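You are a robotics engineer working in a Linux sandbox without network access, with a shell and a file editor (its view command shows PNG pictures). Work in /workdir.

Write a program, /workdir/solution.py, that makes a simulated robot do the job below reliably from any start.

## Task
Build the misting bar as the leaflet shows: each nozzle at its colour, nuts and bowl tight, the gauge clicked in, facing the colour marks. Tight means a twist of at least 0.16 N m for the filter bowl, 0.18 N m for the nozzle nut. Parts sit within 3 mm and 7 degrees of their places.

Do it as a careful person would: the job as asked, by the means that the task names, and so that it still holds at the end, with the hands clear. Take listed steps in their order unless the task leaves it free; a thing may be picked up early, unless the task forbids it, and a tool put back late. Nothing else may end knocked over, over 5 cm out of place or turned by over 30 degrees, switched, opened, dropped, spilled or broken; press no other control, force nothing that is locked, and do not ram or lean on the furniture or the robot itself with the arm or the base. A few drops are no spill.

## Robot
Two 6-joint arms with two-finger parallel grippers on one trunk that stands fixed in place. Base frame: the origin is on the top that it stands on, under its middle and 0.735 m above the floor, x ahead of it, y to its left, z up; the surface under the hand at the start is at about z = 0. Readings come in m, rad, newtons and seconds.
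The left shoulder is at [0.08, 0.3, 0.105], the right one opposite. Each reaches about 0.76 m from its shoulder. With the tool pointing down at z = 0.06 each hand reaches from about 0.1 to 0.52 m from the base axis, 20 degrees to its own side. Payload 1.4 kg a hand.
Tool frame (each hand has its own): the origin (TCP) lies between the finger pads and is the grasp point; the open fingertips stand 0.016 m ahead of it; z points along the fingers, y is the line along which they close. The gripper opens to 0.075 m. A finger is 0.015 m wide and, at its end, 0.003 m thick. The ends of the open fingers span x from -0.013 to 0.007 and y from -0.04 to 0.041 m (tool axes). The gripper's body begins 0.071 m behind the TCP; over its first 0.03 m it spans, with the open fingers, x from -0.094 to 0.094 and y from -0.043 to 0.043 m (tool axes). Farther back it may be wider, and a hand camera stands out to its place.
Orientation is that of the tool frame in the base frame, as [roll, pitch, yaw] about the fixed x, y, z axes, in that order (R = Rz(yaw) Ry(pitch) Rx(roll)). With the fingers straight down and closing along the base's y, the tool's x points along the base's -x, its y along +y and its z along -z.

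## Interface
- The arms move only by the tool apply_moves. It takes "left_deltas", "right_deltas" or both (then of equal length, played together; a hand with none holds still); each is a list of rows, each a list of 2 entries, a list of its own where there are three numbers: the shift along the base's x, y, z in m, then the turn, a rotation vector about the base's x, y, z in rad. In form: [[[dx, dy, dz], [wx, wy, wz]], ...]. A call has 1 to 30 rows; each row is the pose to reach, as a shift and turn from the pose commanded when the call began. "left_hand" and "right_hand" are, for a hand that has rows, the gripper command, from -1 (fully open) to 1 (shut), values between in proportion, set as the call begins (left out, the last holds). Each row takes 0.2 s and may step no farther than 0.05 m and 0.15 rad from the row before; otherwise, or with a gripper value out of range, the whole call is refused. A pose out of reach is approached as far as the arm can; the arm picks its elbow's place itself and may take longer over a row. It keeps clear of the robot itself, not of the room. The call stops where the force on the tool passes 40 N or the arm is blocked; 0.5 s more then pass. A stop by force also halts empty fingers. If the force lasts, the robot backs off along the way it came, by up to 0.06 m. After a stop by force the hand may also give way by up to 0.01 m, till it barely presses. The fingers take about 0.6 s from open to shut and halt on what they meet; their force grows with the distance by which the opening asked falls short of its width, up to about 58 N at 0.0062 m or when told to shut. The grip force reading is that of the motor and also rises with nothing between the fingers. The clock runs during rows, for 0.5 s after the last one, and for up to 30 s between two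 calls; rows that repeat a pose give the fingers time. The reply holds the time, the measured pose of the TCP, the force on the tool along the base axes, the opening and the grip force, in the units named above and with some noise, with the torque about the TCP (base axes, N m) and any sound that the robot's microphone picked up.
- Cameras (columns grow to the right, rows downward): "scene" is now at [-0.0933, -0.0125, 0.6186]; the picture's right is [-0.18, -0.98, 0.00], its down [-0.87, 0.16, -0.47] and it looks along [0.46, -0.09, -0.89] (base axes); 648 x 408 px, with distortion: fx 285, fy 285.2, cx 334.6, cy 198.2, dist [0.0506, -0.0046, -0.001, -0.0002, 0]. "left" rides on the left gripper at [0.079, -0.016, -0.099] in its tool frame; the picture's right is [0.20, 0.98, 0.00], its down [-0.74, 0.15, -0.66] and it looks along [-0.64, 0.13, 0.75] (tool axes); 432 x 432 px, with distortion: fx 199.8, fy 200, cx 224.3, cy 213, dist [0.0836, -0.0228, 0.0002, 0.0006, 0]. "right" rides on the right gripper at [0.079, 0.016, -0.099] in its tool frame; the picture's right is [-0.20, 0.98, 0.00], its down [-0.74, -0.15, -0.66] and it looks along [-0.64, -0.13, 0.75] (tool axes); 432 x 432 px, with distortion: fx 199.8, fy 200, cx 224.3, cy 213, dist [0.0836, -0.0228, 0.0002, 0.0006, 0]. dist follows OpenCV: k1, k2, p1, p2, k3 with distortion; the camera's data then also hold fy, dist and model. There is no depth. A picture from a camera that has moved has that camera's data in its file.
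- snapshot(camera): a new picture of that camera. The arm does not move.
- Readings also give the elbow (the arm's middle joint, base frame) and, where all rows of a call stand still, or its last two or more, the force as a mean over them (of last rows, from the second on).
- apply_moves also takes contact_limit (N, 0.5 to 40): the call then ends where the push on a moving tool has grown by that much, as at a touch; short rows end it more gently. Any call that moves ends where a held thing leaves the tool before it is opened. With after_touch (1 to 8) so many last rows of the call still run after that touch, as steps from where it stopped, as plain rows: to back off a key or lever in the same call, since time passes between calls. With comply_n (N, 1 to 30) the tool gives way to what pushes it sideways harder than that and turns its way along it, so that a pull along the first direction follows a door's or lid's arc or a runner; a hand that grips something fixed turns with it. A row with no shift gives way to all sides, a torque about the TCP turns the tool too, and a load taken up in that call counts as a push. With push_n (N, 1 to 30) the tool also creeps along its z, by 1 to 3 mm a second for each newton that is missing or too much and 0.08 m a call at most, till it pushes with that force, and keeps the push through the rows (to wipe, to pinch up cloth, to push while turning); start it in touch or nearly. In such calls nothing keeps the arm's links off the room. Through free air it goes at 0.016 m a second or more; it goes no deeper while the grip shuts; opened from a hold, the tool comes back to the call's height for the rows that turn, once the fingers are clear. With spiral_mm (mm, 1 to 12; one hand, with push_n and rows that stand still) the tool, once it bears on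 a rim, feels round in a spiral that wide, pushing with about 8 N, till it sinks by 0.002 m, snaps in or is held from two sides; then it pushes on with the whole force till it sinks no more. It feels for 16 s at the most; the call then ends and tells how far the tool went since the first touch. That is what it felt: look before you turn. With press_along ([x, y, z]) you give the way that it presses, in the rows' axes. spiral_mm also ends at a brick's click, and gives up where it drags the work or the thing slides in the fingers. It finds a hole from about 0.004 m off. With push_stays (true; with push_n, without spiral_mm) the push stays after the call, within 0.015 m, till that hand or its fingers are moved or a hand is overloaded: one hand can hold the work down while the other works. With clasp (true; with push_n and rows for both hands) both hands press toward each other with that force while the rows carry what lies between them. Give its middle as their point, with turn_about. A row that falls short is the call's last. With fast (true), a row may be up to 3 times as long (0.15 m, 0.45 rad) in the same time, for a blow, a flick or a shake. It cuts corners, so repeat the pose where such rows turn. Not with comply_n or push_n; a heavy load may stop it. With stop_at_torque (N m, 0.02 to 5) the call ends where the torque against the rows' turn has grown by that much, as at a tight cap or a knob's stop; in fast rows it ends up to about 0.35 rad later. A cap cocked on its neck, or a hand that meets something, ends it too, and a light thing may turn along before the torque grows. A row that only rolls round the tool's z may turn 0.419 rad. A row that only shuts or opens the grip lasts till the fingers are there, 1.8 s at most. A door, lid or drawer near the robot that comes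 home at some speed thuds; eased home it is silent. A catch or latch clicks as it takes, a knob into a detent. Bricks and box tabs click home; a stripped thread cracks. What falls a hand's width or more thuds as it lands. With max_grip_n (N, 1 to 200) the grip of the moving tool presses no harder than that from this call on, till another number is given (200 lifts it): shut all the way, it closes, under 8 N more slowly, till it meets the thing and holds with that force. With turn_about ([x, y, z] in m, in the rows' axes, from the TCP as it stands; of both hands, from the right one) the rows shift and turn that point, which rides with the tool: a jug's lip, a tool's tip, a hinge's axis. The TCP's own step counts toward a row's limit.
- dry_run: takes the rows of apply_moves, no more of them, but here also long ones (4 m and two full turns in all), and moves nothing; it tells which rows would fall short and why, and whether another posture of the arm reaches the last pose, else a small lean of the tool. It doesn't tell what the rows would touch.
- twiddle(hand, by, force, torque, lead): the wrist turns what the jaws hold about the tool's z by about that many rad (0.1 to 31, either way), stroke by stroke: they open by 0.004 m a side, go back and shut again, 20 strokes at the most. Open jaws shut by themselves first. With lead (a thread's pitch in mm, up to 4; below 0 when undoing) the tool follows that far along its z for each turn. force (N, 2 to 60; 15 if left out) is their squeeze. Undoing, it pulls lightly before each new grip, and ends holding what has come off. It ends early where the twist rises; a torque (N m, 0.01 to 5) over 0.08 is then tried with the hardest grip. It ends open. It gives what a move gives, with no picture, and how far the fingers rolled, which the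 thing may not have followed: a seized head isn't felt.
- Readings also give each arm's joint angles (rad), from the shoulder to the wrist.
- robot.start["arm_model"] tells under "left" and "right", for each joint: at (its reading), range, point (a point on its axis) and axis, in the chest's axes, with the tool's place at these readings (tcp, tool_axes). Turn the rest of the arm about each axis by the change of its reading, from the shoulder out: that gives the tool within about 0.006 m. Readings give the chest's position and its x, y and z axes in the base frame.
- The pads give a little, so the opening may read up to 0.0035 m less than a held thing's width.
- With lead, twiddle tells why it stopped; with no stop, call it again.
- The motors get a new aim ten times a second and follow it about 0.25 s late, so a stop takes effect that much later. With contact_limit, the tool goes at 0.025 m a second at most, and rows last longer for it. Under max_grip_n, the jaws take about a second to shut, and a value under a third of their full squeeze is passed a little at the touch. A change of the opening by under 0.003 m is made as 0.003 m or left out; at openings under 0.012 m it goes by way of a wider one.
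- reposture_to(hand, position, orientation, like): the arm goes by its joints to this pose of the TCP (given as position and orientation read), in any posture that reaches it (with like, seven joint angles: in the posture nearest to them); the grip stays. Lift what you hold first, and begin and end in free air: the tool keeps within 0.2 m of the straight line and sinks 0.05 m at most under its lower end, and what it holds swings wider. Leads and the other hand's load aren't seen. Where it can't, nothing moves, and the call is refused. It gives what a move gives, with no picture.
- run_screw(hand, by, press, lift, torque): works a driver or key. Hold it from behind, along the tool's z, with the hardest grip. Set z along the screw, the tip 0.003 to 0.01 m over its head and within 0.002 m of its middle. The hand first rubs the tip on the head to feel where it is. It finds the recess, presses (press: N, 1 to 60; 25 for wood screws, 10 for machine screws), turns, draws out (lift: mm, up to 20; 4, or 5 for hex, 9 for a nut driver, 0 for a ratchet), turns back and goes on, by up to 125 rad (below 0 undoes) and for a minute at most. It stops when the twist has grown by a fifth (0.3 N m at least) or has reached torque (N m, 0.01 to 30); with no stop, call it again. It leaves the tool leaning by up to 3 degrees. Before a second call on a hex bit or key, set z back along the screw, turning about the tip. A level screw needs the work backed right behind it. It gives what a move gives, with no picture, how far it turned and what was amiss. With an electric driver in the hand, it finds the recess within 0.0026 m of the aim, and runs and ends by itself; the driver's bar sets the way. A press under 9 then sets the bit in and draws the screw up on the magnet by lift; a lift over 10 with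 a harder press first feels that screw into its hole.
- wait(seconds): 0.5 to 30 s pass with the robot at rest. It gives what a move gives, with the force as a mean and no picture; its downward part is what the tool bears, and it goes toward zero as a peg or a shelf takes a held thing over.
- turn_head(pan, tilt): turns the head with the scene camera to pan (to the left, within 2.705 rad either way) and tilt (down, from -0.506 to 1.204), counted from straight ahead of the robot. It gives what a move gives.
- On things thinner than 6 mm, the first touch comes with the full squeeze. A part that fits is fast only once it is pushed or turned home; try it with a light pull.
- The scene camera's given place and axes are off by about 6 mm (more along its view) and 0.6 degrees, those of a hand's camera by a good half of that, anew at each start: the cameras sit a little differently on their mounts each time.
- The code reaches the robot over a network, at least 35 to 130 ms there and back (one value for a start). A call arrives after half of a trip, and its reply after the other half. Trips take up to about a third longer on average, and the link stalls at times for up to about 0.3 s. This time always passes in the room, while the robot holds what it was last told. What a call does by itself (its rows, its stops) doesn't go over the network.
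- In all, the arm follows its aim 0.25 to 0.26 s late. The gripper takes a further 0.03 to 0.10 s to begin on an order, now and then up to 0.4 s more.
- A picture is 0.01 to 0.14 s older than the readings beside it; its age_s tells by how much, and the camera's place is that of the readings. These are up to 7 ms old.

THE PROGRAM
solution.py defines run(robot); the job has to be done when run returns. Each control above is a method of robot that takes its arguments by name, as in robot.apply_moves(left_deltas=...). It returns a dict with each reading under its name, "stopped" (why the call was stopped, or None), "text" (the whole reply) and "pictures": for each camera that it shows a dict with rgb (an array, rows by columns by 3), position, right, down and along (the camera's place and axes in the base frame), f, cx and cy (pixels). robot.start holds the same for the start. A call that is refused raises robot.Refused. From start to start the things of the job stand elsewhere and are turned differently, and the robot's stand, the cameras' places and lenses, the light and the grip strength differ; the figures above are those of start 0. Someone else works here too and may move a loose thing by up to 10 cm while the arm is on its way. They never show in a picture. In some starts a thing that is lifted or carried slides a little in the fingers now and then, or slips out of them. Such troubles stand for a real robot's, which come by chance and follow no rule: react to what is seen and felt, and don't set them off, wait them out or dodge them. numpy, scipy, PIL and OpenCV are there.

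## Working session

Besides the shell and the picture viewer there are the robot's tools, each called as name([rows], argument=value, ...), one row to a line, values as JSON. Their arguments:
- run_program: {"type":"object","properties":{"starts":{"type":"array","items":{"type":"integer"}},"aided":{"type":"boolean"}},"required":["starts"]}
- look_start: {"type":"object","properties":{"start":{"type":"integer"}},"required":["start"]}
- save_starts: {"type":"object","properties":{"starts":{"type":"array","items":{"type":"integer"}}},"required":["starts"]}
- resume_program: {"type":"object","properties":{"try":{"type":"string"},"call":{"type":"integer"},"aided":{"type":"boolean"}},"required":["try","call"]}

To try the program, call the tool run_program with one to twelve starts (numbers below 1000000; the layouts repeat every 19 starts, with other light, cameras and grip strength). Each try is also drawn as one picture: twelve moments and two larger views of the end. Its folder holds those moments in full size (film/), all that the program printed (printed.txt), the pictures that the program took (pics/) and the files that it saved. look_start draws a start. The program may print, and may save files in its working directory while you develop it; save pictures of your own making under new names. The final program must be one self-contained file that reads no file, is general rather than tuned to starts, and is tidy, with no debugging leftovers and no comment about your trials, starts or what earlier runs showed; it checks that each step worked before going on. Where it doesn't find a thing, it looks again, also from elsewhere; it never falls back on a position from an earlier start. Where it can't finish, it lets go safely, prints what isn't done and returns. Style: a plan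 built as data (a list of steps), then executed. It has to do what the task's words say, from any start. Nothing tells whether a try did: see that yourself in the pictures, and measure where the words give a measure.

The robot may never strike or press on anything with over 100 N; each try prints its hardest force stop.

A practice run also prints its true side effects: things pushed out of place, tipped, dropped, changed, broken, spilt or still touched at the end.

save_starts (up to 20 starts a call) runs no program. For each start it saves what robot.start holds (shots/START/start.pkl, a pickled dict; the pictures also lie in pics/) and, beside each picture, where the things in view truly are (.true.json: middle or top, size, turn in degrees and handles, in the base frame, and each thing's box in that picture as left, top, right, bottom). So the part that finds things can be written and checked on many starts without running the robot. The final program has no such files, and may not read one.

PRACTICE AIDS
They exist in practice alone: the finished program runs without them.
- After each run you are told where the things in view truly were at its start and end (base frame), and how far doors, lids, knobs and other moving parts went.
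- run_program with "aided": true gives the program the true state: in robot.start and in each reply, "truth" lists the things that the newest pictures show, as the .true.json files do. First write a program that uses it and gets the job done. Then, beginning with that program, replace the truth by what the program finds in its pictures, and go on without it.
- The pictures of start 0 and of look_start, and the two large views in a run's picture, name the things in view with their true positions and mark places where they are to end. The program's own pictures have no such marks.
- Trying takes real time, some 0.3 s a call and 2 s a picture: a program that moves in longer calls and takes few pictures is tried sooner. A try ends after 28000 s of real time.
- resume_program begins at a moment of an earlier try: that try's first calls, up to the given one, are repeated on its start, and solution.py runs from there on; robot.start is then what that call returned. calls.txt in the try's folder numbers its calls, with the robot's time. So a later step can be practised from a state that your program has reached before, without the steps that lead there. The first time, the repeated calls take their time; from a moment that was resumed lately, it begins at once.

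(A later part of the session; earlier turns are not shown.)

View /workdir/pics/m0.png

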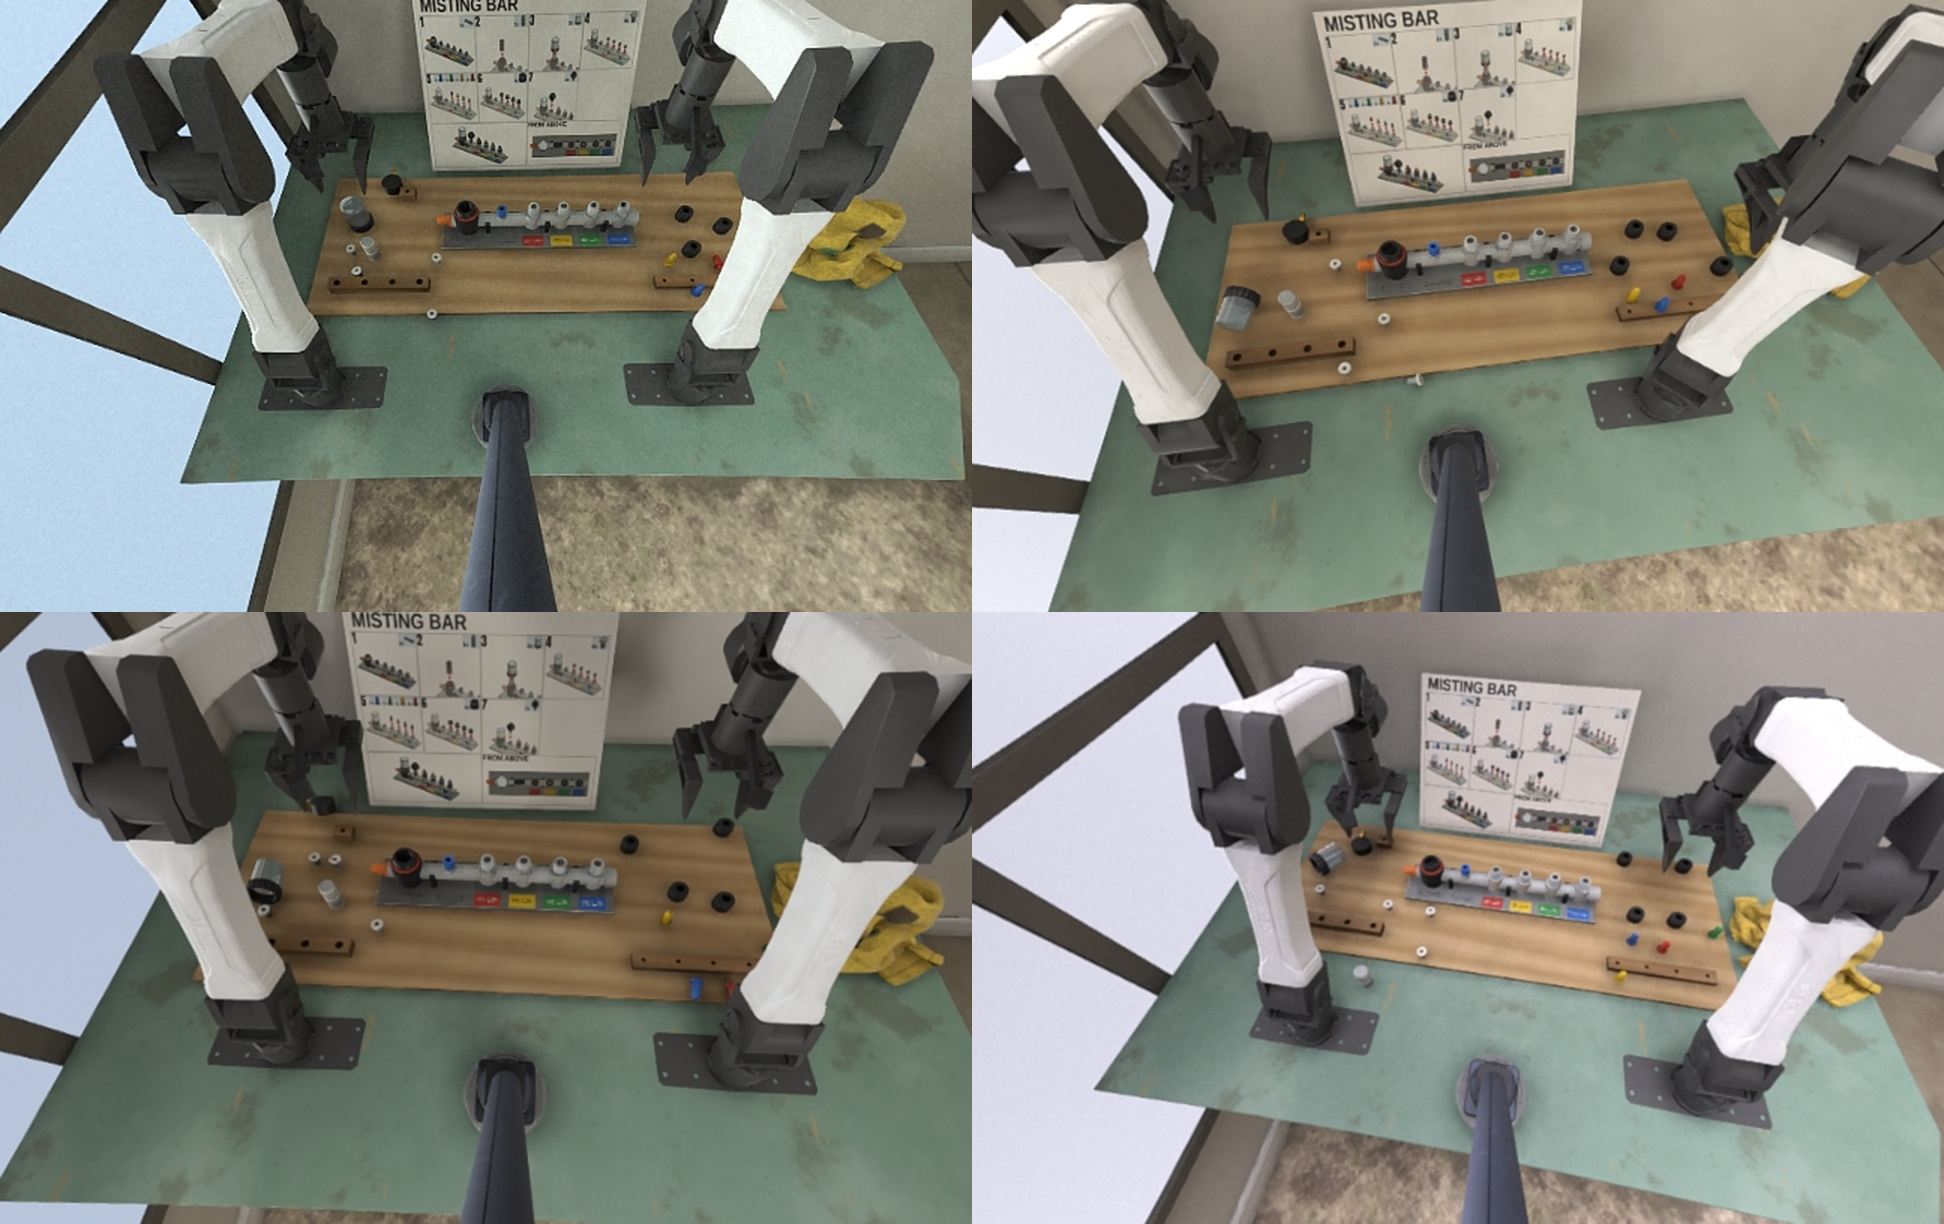

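View /workdir/pics/m1.png

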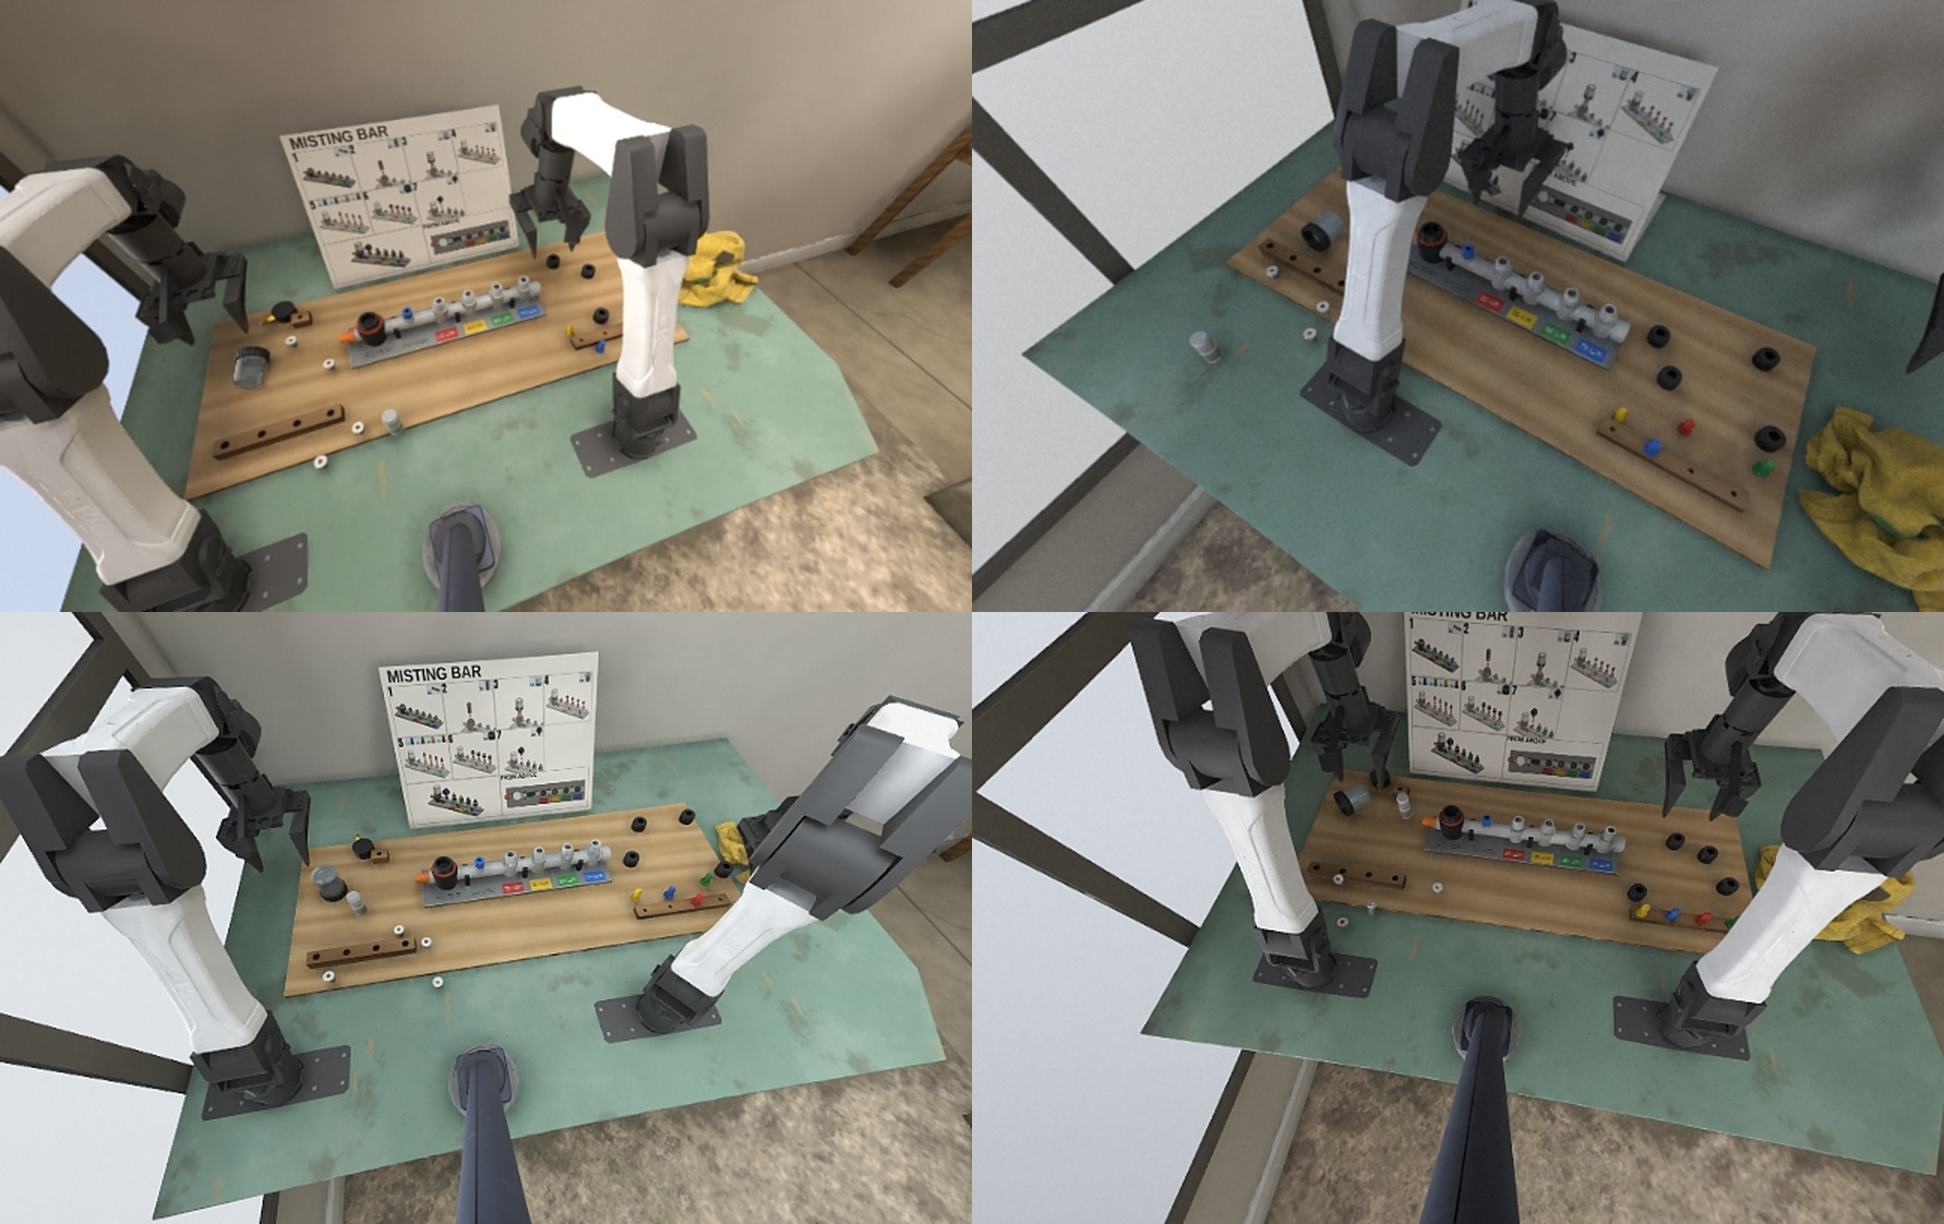

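View /workdir/pics/m3.png

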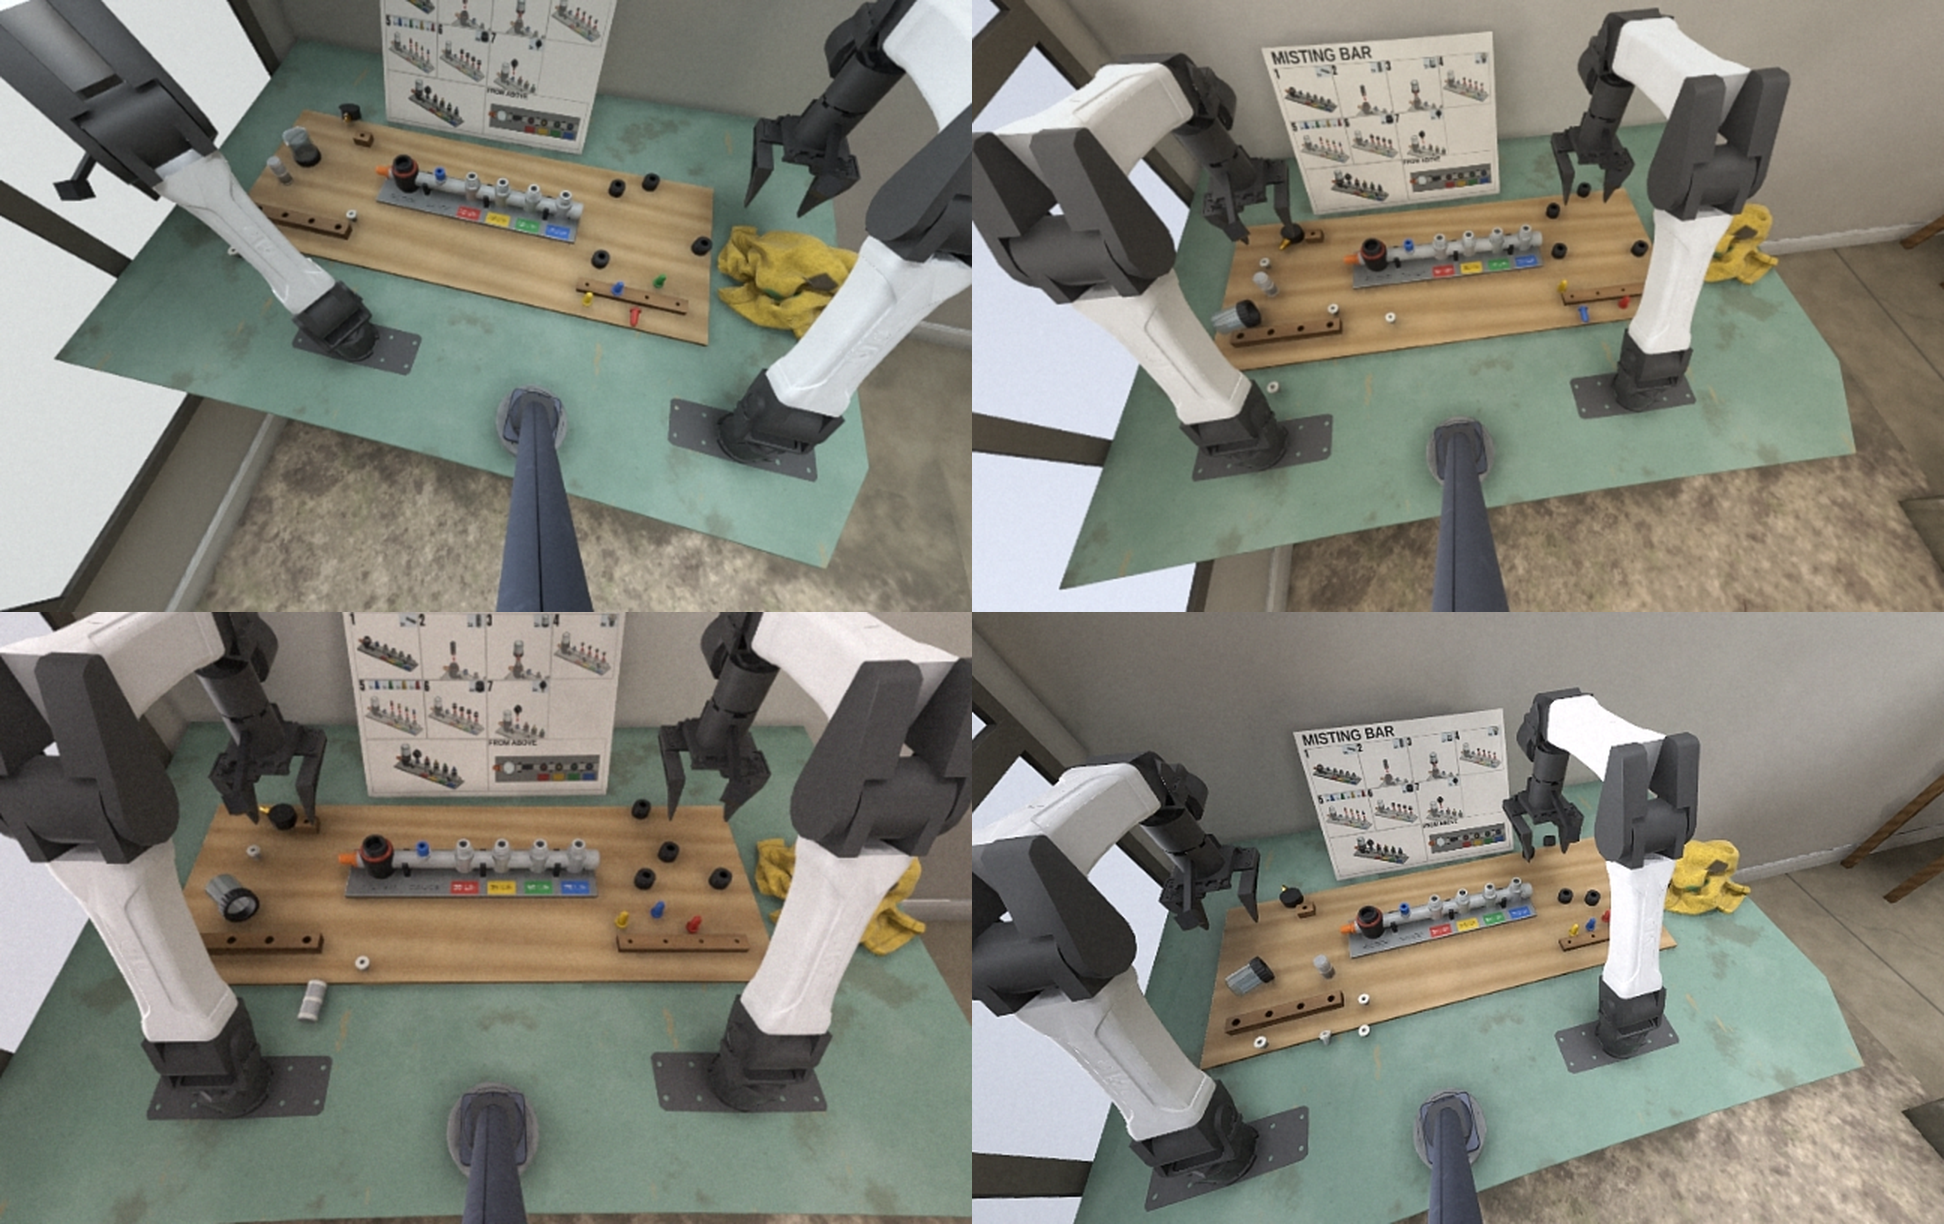

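```bash
cd /workdir
cat > solution.py <<'E'
import numpy as np, os, sys, time, json
from scipy.spatial.transform import Rotation as Rot

def pose(r, h):
    return np.array(r[h+'_position']), Rot.from_euler('xyz', r[h+'_orientation'])

def run(robot):
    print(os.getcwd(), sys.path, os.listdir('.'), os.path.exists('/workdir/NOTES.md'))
    print([a for a in dir(robot) if not a.startswith('_')])
    r = robot.start
    print(json.dumps(r.get('truth'))[:3000])
    cmd = {h: pose(r, h) for h in ('left', 'right')}
    def go(h, p, R, **k):
        p0, R0 = cmd[h]
        d = np.array(p) - p0; w = (R * R0.inv()).as_rotvec()
        n = int(max(np.linalg.norm(d) / 0.04, np.linalg.norm(w) / 0.13)) + 1
        rows = [[list(d * i / n), list(w * i / n)] for i in range(1, n + 1)]
        t = time.time()
        r = robot.apply_moves(**{h + '_deltas': rows}, **k)
        cmd[h] = (np.array(p), R)
        print('go', h, np.round(p, 3), '->', r[h + '_position'], r[h + '_orientation'], r['stopped'], list(r['pictures']), round(time.time() - t, 2))
        return r
    D = Rot.from_euler('xyz', [np.pi, 0, np.pi])
    r = go('right', [0.40, -0.1, 0.22], D)
    print(r['text']); print(r.keys())
    for y, z in [(-0.1, 0.13), (0.05, 0.13), (0.05, 0.24), (-0.1, 0.24)]:
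        r = go('right', [0.54, y, z], Rot.from_euler('y', -0.6) * D)
        t = time.time()
        r = robot.snapshot(camera='right'); print(r['text'], r.keys(), time.time() - t)
    r = go('right', [0.40, -0.1, 0.22], D)
    for y in (-0.1, 0.0, 0.1):
        r = go('right', [0.37, y, 0.11], D)
        robot.snapshot(camera='right')
    r = robot.turn_head(pan=0, tilt=0.6); print(r['text'])
    robot.snapshot(camera='scene')
E
```

```text
(no output)
```

run_program(starts=[0], aided=true)

```text
start 0: the program ran to its end; ended at 14 s after 18 calls; force stops 0; side effects: mb bar is still touched; picture: runs/002_start0/film.png
truly, at the start (base frame, m): filter screen middle [0.222, 0.119, 0.036], turned -11.0 degrees; thimble strainer middle [0.307, 0.239, 0.02], turned -88.0 degrees; red mist nozzle middle [0.292, -0.364, 0.025], turned 70.0 degrees; thimble strainer middle [0.202, 0.2, 0.02], turned 98.0 degrees; yellow mist nozzle middle [0.206, -0.284, 0.016], turned -66.0 degrees; thimble strainer middle [0.168, 0.202, 0.011], turned -76.0 degrees; green mist nozzle middle [0.304, -0.406, 0.025], turned 21.0 degrees; thimble strainer middle [0.193, 0.314, 0.02], turned -158.0 degrees; blue mist nozzle middle [0.279, -0.302, 0.025], turned -166.0 degrees; filter bowl middle [0.397, 0.304, 0.033], turned 38.0 degrees; pressure gauge middle [0.465, 0.25, 0.047], turned -65.0 degrees; nozzle nut middle [0.352, -0.257, 0.02], turned 88.0 degrees; nozzle nut middle [0.344, -0.374, 0.02], turned -100.0 degrees; nozzle nut middle [0.401, -0.298, 0.02], turned 70.0 degrees; nozzle nut middle [0.497, -0.32, 0.02], turned 89.0 degrees; yellow t-shirt middle [0.337, -0.561, 0.031], its own corners (two of the hem, then the upper outer ends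) [[0.348, -0.593, 0.009], [0.355, -0.567, 0.001], [0.423, -0.503, 0.001], [0.237, -0.588, 0.002]], the middle of its top edge [0.32, -0.517, 0.002], 21% lying open
truly, at the end (base frame, m): filter screen middle [0.222, 0.119, 0.036], turned -11.0 degrees; thimble strainer middle [0.307, 0.239, 0.02], turned -88.0 degrees; red mist nozzle middle [0.292, -0.364, 0.025], turned 70.0 degrees; thimble strainer middle [0.202, 0.2, 0.02], turned 98.0 degrees; yellow mist nozzle middle [0.205, -0.284, 0.017], turned -65.0 degrees; thimble strainer middle [0.168, 0.202, 0.011], turned -76.0 degrees; green mist nozzle middle [0.304, -0.406, 0.025], turned 21.0 degrees; thimble strainer middle [0.193, 0.314, 0.02], turned -158.0 degrees; blue mist nozzle middle [0.279, -0.302, 0.025], turned -166.0 degrees; filter bowl middle [0.397, 0.304, 0.033], turned 38.0 degrees; pressure gauge middle [0.465, 0.25, 0.047], turned -65.0 degrees; nozzle nut middle [0.352, -0.257, 0.02], turned 88.0 degrees; nozzle nut middle [0.344, -0.374, 0.02], turned -100.0 degrees; nozzle nut middle [0.401, -0.298, 0.02], turned 70.0 degrees; misting bar work board middle [0.355, -0.02, 0.015], turned -90.0 degrees; misting bar middle [0.37, 0.061, 0.044], turned -90.0 degrees
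.92, -2.269]
chest position: [-0.0001, -0.0001, 0.1051]
chest axes: [[1.0, 0.0, 0.0], [0.0, 1.0, 0.0], [0.0, 0.0, 1.0]]
head pan, tilt: [-0.185, 1.087]
dict_keys(['stopped', 'text', 'clock', 'left_position', 'left_orientation', 'left_wrist_force', 'left_moment', 'left_width', 'left_finger_force', 'left_joint angles', 'left_elbow', 'right_position', 'right_orientation', 'right_wrist_force', 'right_moment', 'right_width', 'right_finger_force', 'right_joint angles', 'right_elbow', 'right hand out of reach, approached as far as the arm can', "right joints allow a turn about the tool's z of", 'chest position', 'chest axes', 'head pan, tilt', 'truth', 'pictures'])
go right [ 0.54 -0.1   0.13] -> [0.5241, -0.2327, 0.0562] [3.111, 0.537, 3.131] None [] 1.86
taken dict_keys(['stopped', 'text', 'taken', 'truth', 'pictures']) 0.6782896518707275
go right [0.54 0.05 0.13] -> [0.5371, -0.0843, 0.0627] [3.098, 0.614, -3.129] None [] 1.98
taken dict_keys(['stopped', 'text', 'taken', 'truth', 'pictures']) 0.6464579105377197
go right [0.54 0.05 0.24] -> [0.5468, -0.081, 0.1857] [3.069, 0.668, 3.117] None [] 1.47
taken dict_keys(['stopped', 'text', 'taken', 'truth', 'pictures']) 0.64280104637146
go right [ 0.54 -0.1   0.24] -> [0.536, -0.2449, 0.1592] [3.141, 0.562, 3.104] None [] 1.73
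taken dict_keys(['stopped', 'text', 'taken', 'truth', 'pictures']) 0.6082751750946045
go right [ 0.4  -0.1   0.22] -> [0.4069, -0.2448, 0.146] [3.142, 0.024, -3.14] None [] 1.8
go right [ 0.37 -0.1   0.11] -> [0.3583, -0.248, 0.0607] [3.142, -0.033, -3.14] None [] 2.0
go right [0.37 0.   0.11] -> [0.3603, -0.2338, 0.0722] [-2.84, -0.026, -3.119] None [] 4.15
go right [0.37 0.1  0.11] -> [0.3609, -0.152, 0.0761] [-2.742, -0.035, -3.074] None [] 4.16
clock: 13.6
left_position: [0.3973, 0.2933, 0.1133]
left_orientation: [-3.128, -0.011, -3.135]
left_wrist_force: [0.5, 1.0, 0.1]
left_moment: [0.0, -0.01, -0.02]
left_width: 0.075
left_finger_force: 0.0
left_joint angles: [0.01, 0.436, 0.0, 1.339, 1.375, 1.557, 0.017]
left_elbow: [0.1921, 0.299, 0.344]
right_position: [0.3601, -0.1514, 0.0762]
right_orientation: [-2.74, -0.033, -3.092]
right_wrist_force: [-4.5, -22.9, 11.0]
right_moment: [-0.17, -0.33, -0.04]
right_width: 0.0732
right_finger_force: 0.2
right_joint angles: [0.559, 0.62, 0.0, 1.272, 1.482, 1.904, 0.541]
right_elbow: [0.2072, -0.208, 0.32]
chest position: [-0.0001, -0.0001, 0.1051]
chest axes: [[1.0, 0.0, 0.0002], [0.0, 1.0, -0.0001], [-0.0002, 0.0001, 1.0]]
head pan, tilt: [0.0, 0.6]
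```

```bash
cd /workdir; ls runs/* runs/*/pics; head -c 7000 runs/002_start0/printed.txt; cat runs/002_start0/calls.txt | cut -c1-200
```

```text
runs/002_start0:
calls.txt
film
film.png
pics
printed.txt
solution.py

runs/002_start0/pics:
000_left.json
000_left.png
000_right.json
000_right.png
000_scene.json
000_scene.png
003_right.json
003_right.png
005_right.json
005_right.png
008_right.json
008_right.png
010_right.json
010_right.png
013_right.json
013_right.png
016_right.json
016_right.png
018_right.json
018_right.png
020_scene.json
020_scene.png
['Refused', 'start']
[{"name": "filter screen", "centre": [0.222, 0.119, 0.036], "size": [0.023, 0.023, 0.053], "yaw": -11.0, "tilt": 0, "foot_top_z": [0.009, 0.062]}, {"name": "thimble strainer", "centre": [0.307, 0.239, 0.02], "size": [0.018, 0.018, 0.021], "yaw": -88.0, "tilt": 0, "foot_top_z": [0.009, 0.03]}, {"name": "red mist nozzle", "centre": [0.292, -0.364, 0.025], "size": [0.018, 0.018, 0.031], "yaw": 70.0, "tilt": 0, "foot_top_z": [0.009, 0.04]}, {"name": "thimble strainer", "centre": [0.202, 0.2, 0.02], "size": [0.018, 0.018, 0.021], "yaw": 98.0, "tilt": 0, "foot_top_z": [0.009, 0.03]}, {"name": "yellow mist nozzle", "centre": [0.206, -0.284, 0.016], "size": [0.018, 0.018, 0.031], "yaw": -66.0, "tilt": 99, "foot_top_z": [0.003, 0.03]}, {"name": "thimble strainer", "centre": [0.168, 0.202, 0.011], "size": [0.018, 0.018, 0.021], "yaw": -76.0, "tilt": 0, "foot_top_z": [0.0, 0.021]}, {"name": "green mist nozzle", "centre": [0.304, -0.406, 0.025], "size": [0.018, 0.018, 0.031], "yaw": 21.0, "tilt": 0, "foot_top_z": [0.009, 0.04]}, {"name": "thimble strainer", "centre": [0.193, 0.314, 0.02], "size": [0.018, 0.018, 0.021], "yaw": -158.0, "tilt": 0, "foot_top_z": [0.009, 0.03]}, {"name": "blue mist nozzle", "centre": [0.279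, -0.302, 0.025], "size": [0.018, 0.018, 0.031], "yaw": -166.0, "tilt": 0, "foot_top_z": [0.009, 0.04]}, {"name": "filter bowl", "centre": [0.397, 0.304, 0.033], "size": [0.049, 0.049, 0.06], "yaw": 38.0, "tilt": 93, "foot_top_z": [-0.004, 0.069]}, {"name": "pressure gauge", "centre": [0.465, 0.25, 0.047], "size": [0.042, 0.02, 0.065], "yaw": -65.0, "tilt": 0, "foot_top_z": [0.014, 0.079]}, {"name": "nozzle nut", "centre": [0.352, -0.257, 0.02], "size": [0.029, 0.028, 0.021], "yaw": 88.0, "tilt": 0, "foot_top_z": [0.009, 0.03]}, {"name": "nozzle nut", "centre": [0.344, -0.374, 0.02], "size": [0.029, 0.028, 0.021], "yaw": -100.0, "tilt": 0, "foot_top_z": [0.009, 0.03]}, {"name": "nozzle nut", "centre": [0.401, -0.298, 0.02], "size": [0.029, 0.028, 0.021], "yaw": 70.0, "tilt": 0, "foot_top_z": [0.009, 0.03]}, {"name": "nozzle nut", "centre": [0.497, -0.32, 0.02], "size": [0.029, 0.028, 0.021], "yaw": 89.0, "tilt": 0, "foot_top_z": [0.009, 0.03]}, {"name": "yellow t-shirt", "centre": [0.337, -0.561, 0.031], "corners": [[0.441, -0.49, 0.002], [0.288, -0.468, 0.001], [0.26, -0.659, 0.018], [0.358, -0.65, 0.074]], "top_z": 0.1, "own_corners": [[0.348, -0.593, 0.009], [0.355, -0.567, 0.001], [0.423, -0.503, 0.001], [0.237, -0.588, 0.002]], "lies_open": 0.21, "neck": [0.32, -0.517, 0.002]}]
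go right [ 0.4  -0.1   0.22] -> [0.4013, -0.2385, 0.1516] [3.121, 0.026, -3.121] None [] 1.21
clock: 1.0
left_position: [0.3973, 0.2934, 0.1133]
left_orientation: [-3.128, -0.011, -3.135]
left_wrist_force: [-0.3, 0.5, 0.4]
left_moment: [-0.01, 0.0, 0.0]
left_width: 0.075
left_finger_force: 0.0
left_joint angles: [0.01, 0.436, 0.0, 1.339, 1.375, 1.557, 0.017]
left_elbow: [0.1921, 0.299, 0.344]
right_position: [0.4013, -0.2385, 0.1516]
right_orientation: [3.121, 0.026, -3.121]
right_wrist_force: [-6.7, -1.4, -4.8]
right_moment: [0.03, -0.13, 0.08]
right_width: 0.075
right_finger_force: 0.1
right_joint angles: [0.154, 0.456, 0.0, 1.152, 1.504, 1.553, 0.133]
right_elbow: [0.195, -0.2792, 0.3421]
right hand out of reach, approached as far as the arm can: row 2 (row 2: joint 4 at its end (1 is at the shoulder); short by 0.014 m and 0.0 rad)
right joints allow a turn about the tool's z of: [1.92, -2.269]
chest position: [-0.0001, -0.0001, 0.1051]
chest axes: [[1.0, 0.0, 0.0], [0.0, 1.0, 0.0], [0.0, 0.0, 1.0]]
head pan, tilt: [-0.185, 1.087]
dict_keys(['stopped', 'text', 'clock', 'left_position', 'left_orientation', 'left_wrist_force', 'left_moment', 'left_width', 'left_finger_force', 'left_joint angles', 'left_elbow', 'right_position', 'right_orientation', 'right_wrist_force', 'right_moment', 'right_width', 'right_finger_force', 'right_joint angles', 'right_elbow', 'right hand out of reach, approached as far as the arm can', "right joints allow a turn about the tool's z of", 'chest position', 'chest axes', 'head pan, tilt', 'truth', 'pictures'])
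go right [ 0.54 -0.1   0.13] -> [0.5241, -0.2327, 0.0562] [3.111, 0.537, 3.131] None [] 1.86
taken dict_keys(['stopped', 'text', 'taken', 'truth', 'pictures']) 0.6782896518707275
go right [0.54 0.05 0.13] -> [0.5371, -0.0843, 0.0627] [3.098, 0.614, -3.129] None [] 1.98
taken dict_keys(['stopped', 'text', 'taken', 'truth', 'pictures']) 0.6464579105377197
go right [0.54 0.05 0.24] -> [0.5468, -0.081, 0.1857] [3.069, 0.668, 3.117] None [] 1.47
taken dict_keys(['stopped', 'text', 'taken', 'truth', 'pictures']) 0.64280104637146
go right [ 0.54 -0.1   0.24] -> [0.536, -0.2449, 0.1592] [3.141, 0.562, 3.104] None [] 1.73
taken dict_keys(['stopped', 'text', 'taken', 'truth', 'pictures']) 0.6082751750946045
go right [ 0.4  -0.1   0.22] -> [0.4069, -0.2448, 0.146] [3.142, 0.024, -3.14] None [] 1.8
go right [ 0.37 -0.1   0.11] -> [0.3583, -0.248, 0.0607] [3.142, -0.033, -3.14] None [] 2.0
go right [0.37 0.   0.11] -> [0.3603, -0.2338, 0.0722] [-2.84, -0.026, -3.119] None [] 4.15
go right [0.37 0.1  0.11] -> [0.3609, -0.152, 0.0761] [-2.742, -0.035, -3.074] None [] 4.16
clock: 13.6
left_position: [0.3973, 0.2933, 0.1133]
left_orientation: [-3.128, -0.011, -3.135]
left_wrist_force: [0.5, 1.0, 0.1]
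left_moment: [0.0, -0.01, -0.02]
left_width: 0.075
left_finger_force: 0.0
left_joint angles: [0.01, 0.436, 0.0, 1.339, 1.375, 1.557, 0.017]
left_elbow: [0.1921, 0.299, 0.344]
right_position: [0.3601, -0.1514, 0.0762]
right_orientation: [-2.74, -0.033, -3.092]
right_wrist_force: [-4.5, -22.9, 11.0]
right_moment: [-0.17, -0.33, -0.04]
right_width: 0.0732
right_finger_force: 0.2
right_joint angles: [0.559, 0.62, 0.0, 1.272, 1.482, 1.904, 0.541]
right_elbow: [0.2072, -0.208, 0.32]
chest position: [-0.0001, -0.0001, 0.1051]
chest axes: [[1.0, 0.0, 0.0002], [0.0, 1.0, -0.0001], [-0.0002, 0.0001, 1.0]]
head pan, tilt: [0.0, 0.6]
1 1.0 s apply_moves
2 2.6 s apply_moves
3 2.8 s snapshot
4 4.2 s apply_moves
5 4.2 s snapshot
6 5.4 s apply_moves
7 5.5 s snapshot
8 6.8 s apply_moves
9 6.9 s snapshot
10 8.5 s apply_moves
11 9.6 s apply_moves
12 9.7 s snapshot
13 10.9 s apply_moves
14 10.9 s snapshot
15 12.1 s apply_moves
16 12.2 s snapshot
17 13.6 s turn_head
18 13.7 s snapshot
```

View /workdir/runs/002_start0/film.png

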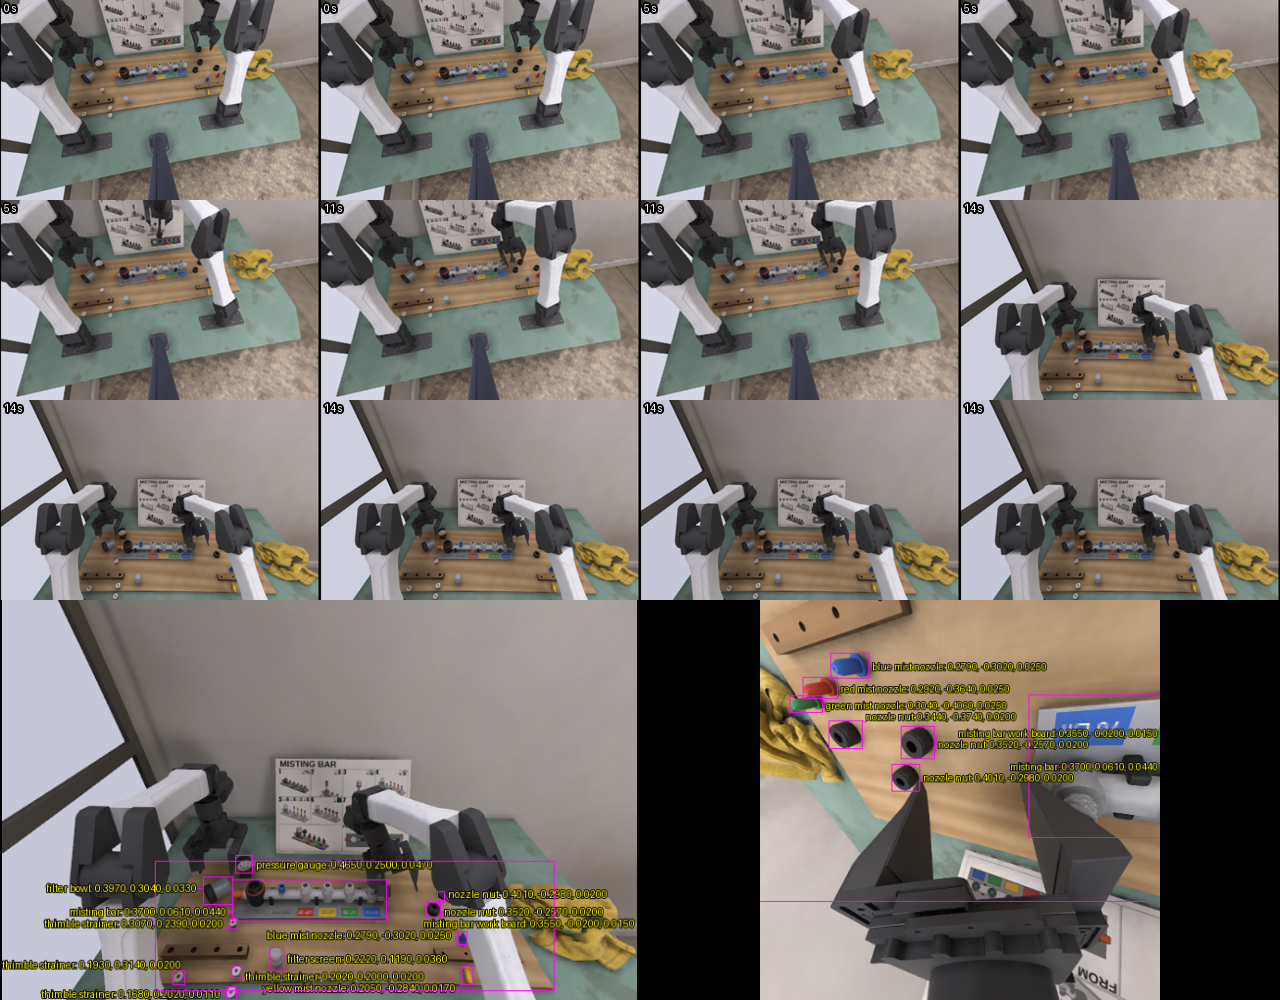

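```bash
cd /workdir; cat > mont.py <<'E'
import sys
from PIL import Image
def mont(files, out, scale=1.0, cols=3, rot=False, crop=None):
    ims=[Image.open(f).convert('RGB') for f in files]
    if crop: ims=[i.crop(crop) for i in ims]
    if rot: ims=[i.rotate(180) for i in ims]
    ims=[i.resize((int(i.width*scale),int(i.height*scale)),Image.LANCZOS) for i in ims]
    w=max(i.width for i in ims);h=max(i.height for i in ims)
    cols=min(cols,len(ims))
    W=Image.new('RGB',(w*cols,h*((len(ims)+cols-1)//cols)))
    for k,i in enumerate(ims): W.paste(i,((k%cols)*w,(k//cols)*h))
    W.save(out)
if __name__=='__main__':
    import argparse
    a=argparse.ArgumentParser();a.add_argument('f',nargs='+');a.add_argument('-s',type=float,default=1);a.add_argument('-c',type=int,default=3);a.add_argument('-r',action='store_true');a.add_argument('-o',default='/workdir/pics/v.png');a.add_argument('-x',default=None)
    a=a.parse_args();mont(a.f,a.o,a.s,a.c,a.r,tuple(map(int,a.x.split(','))) if a.x else None)
E
python3 mont.py runs/002_start0/pics/00{5,8}_right.png -s 2 -r; ls runs/002_start0/film; python3 -c "
from PIL import Image;import glob
print([Image.open(f).size for f in glob.glob('runs/002_start0/film/*')])"
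```

```text
00_0s.png
01_0s.png
02_5s.png
03_5s.png
04_5s.png
05_11s.png
06_11s.png
07_14s.png
08_14s.png
09_14s.png
10_14s.png
11_14s.png
[(640, 400), (640, 400), (640, 400), (640, 400), (640, 400), (640, 400), (640, 400), (640, 400), (640, 400), (640, 400), (640, 400), (640, 400)]
```

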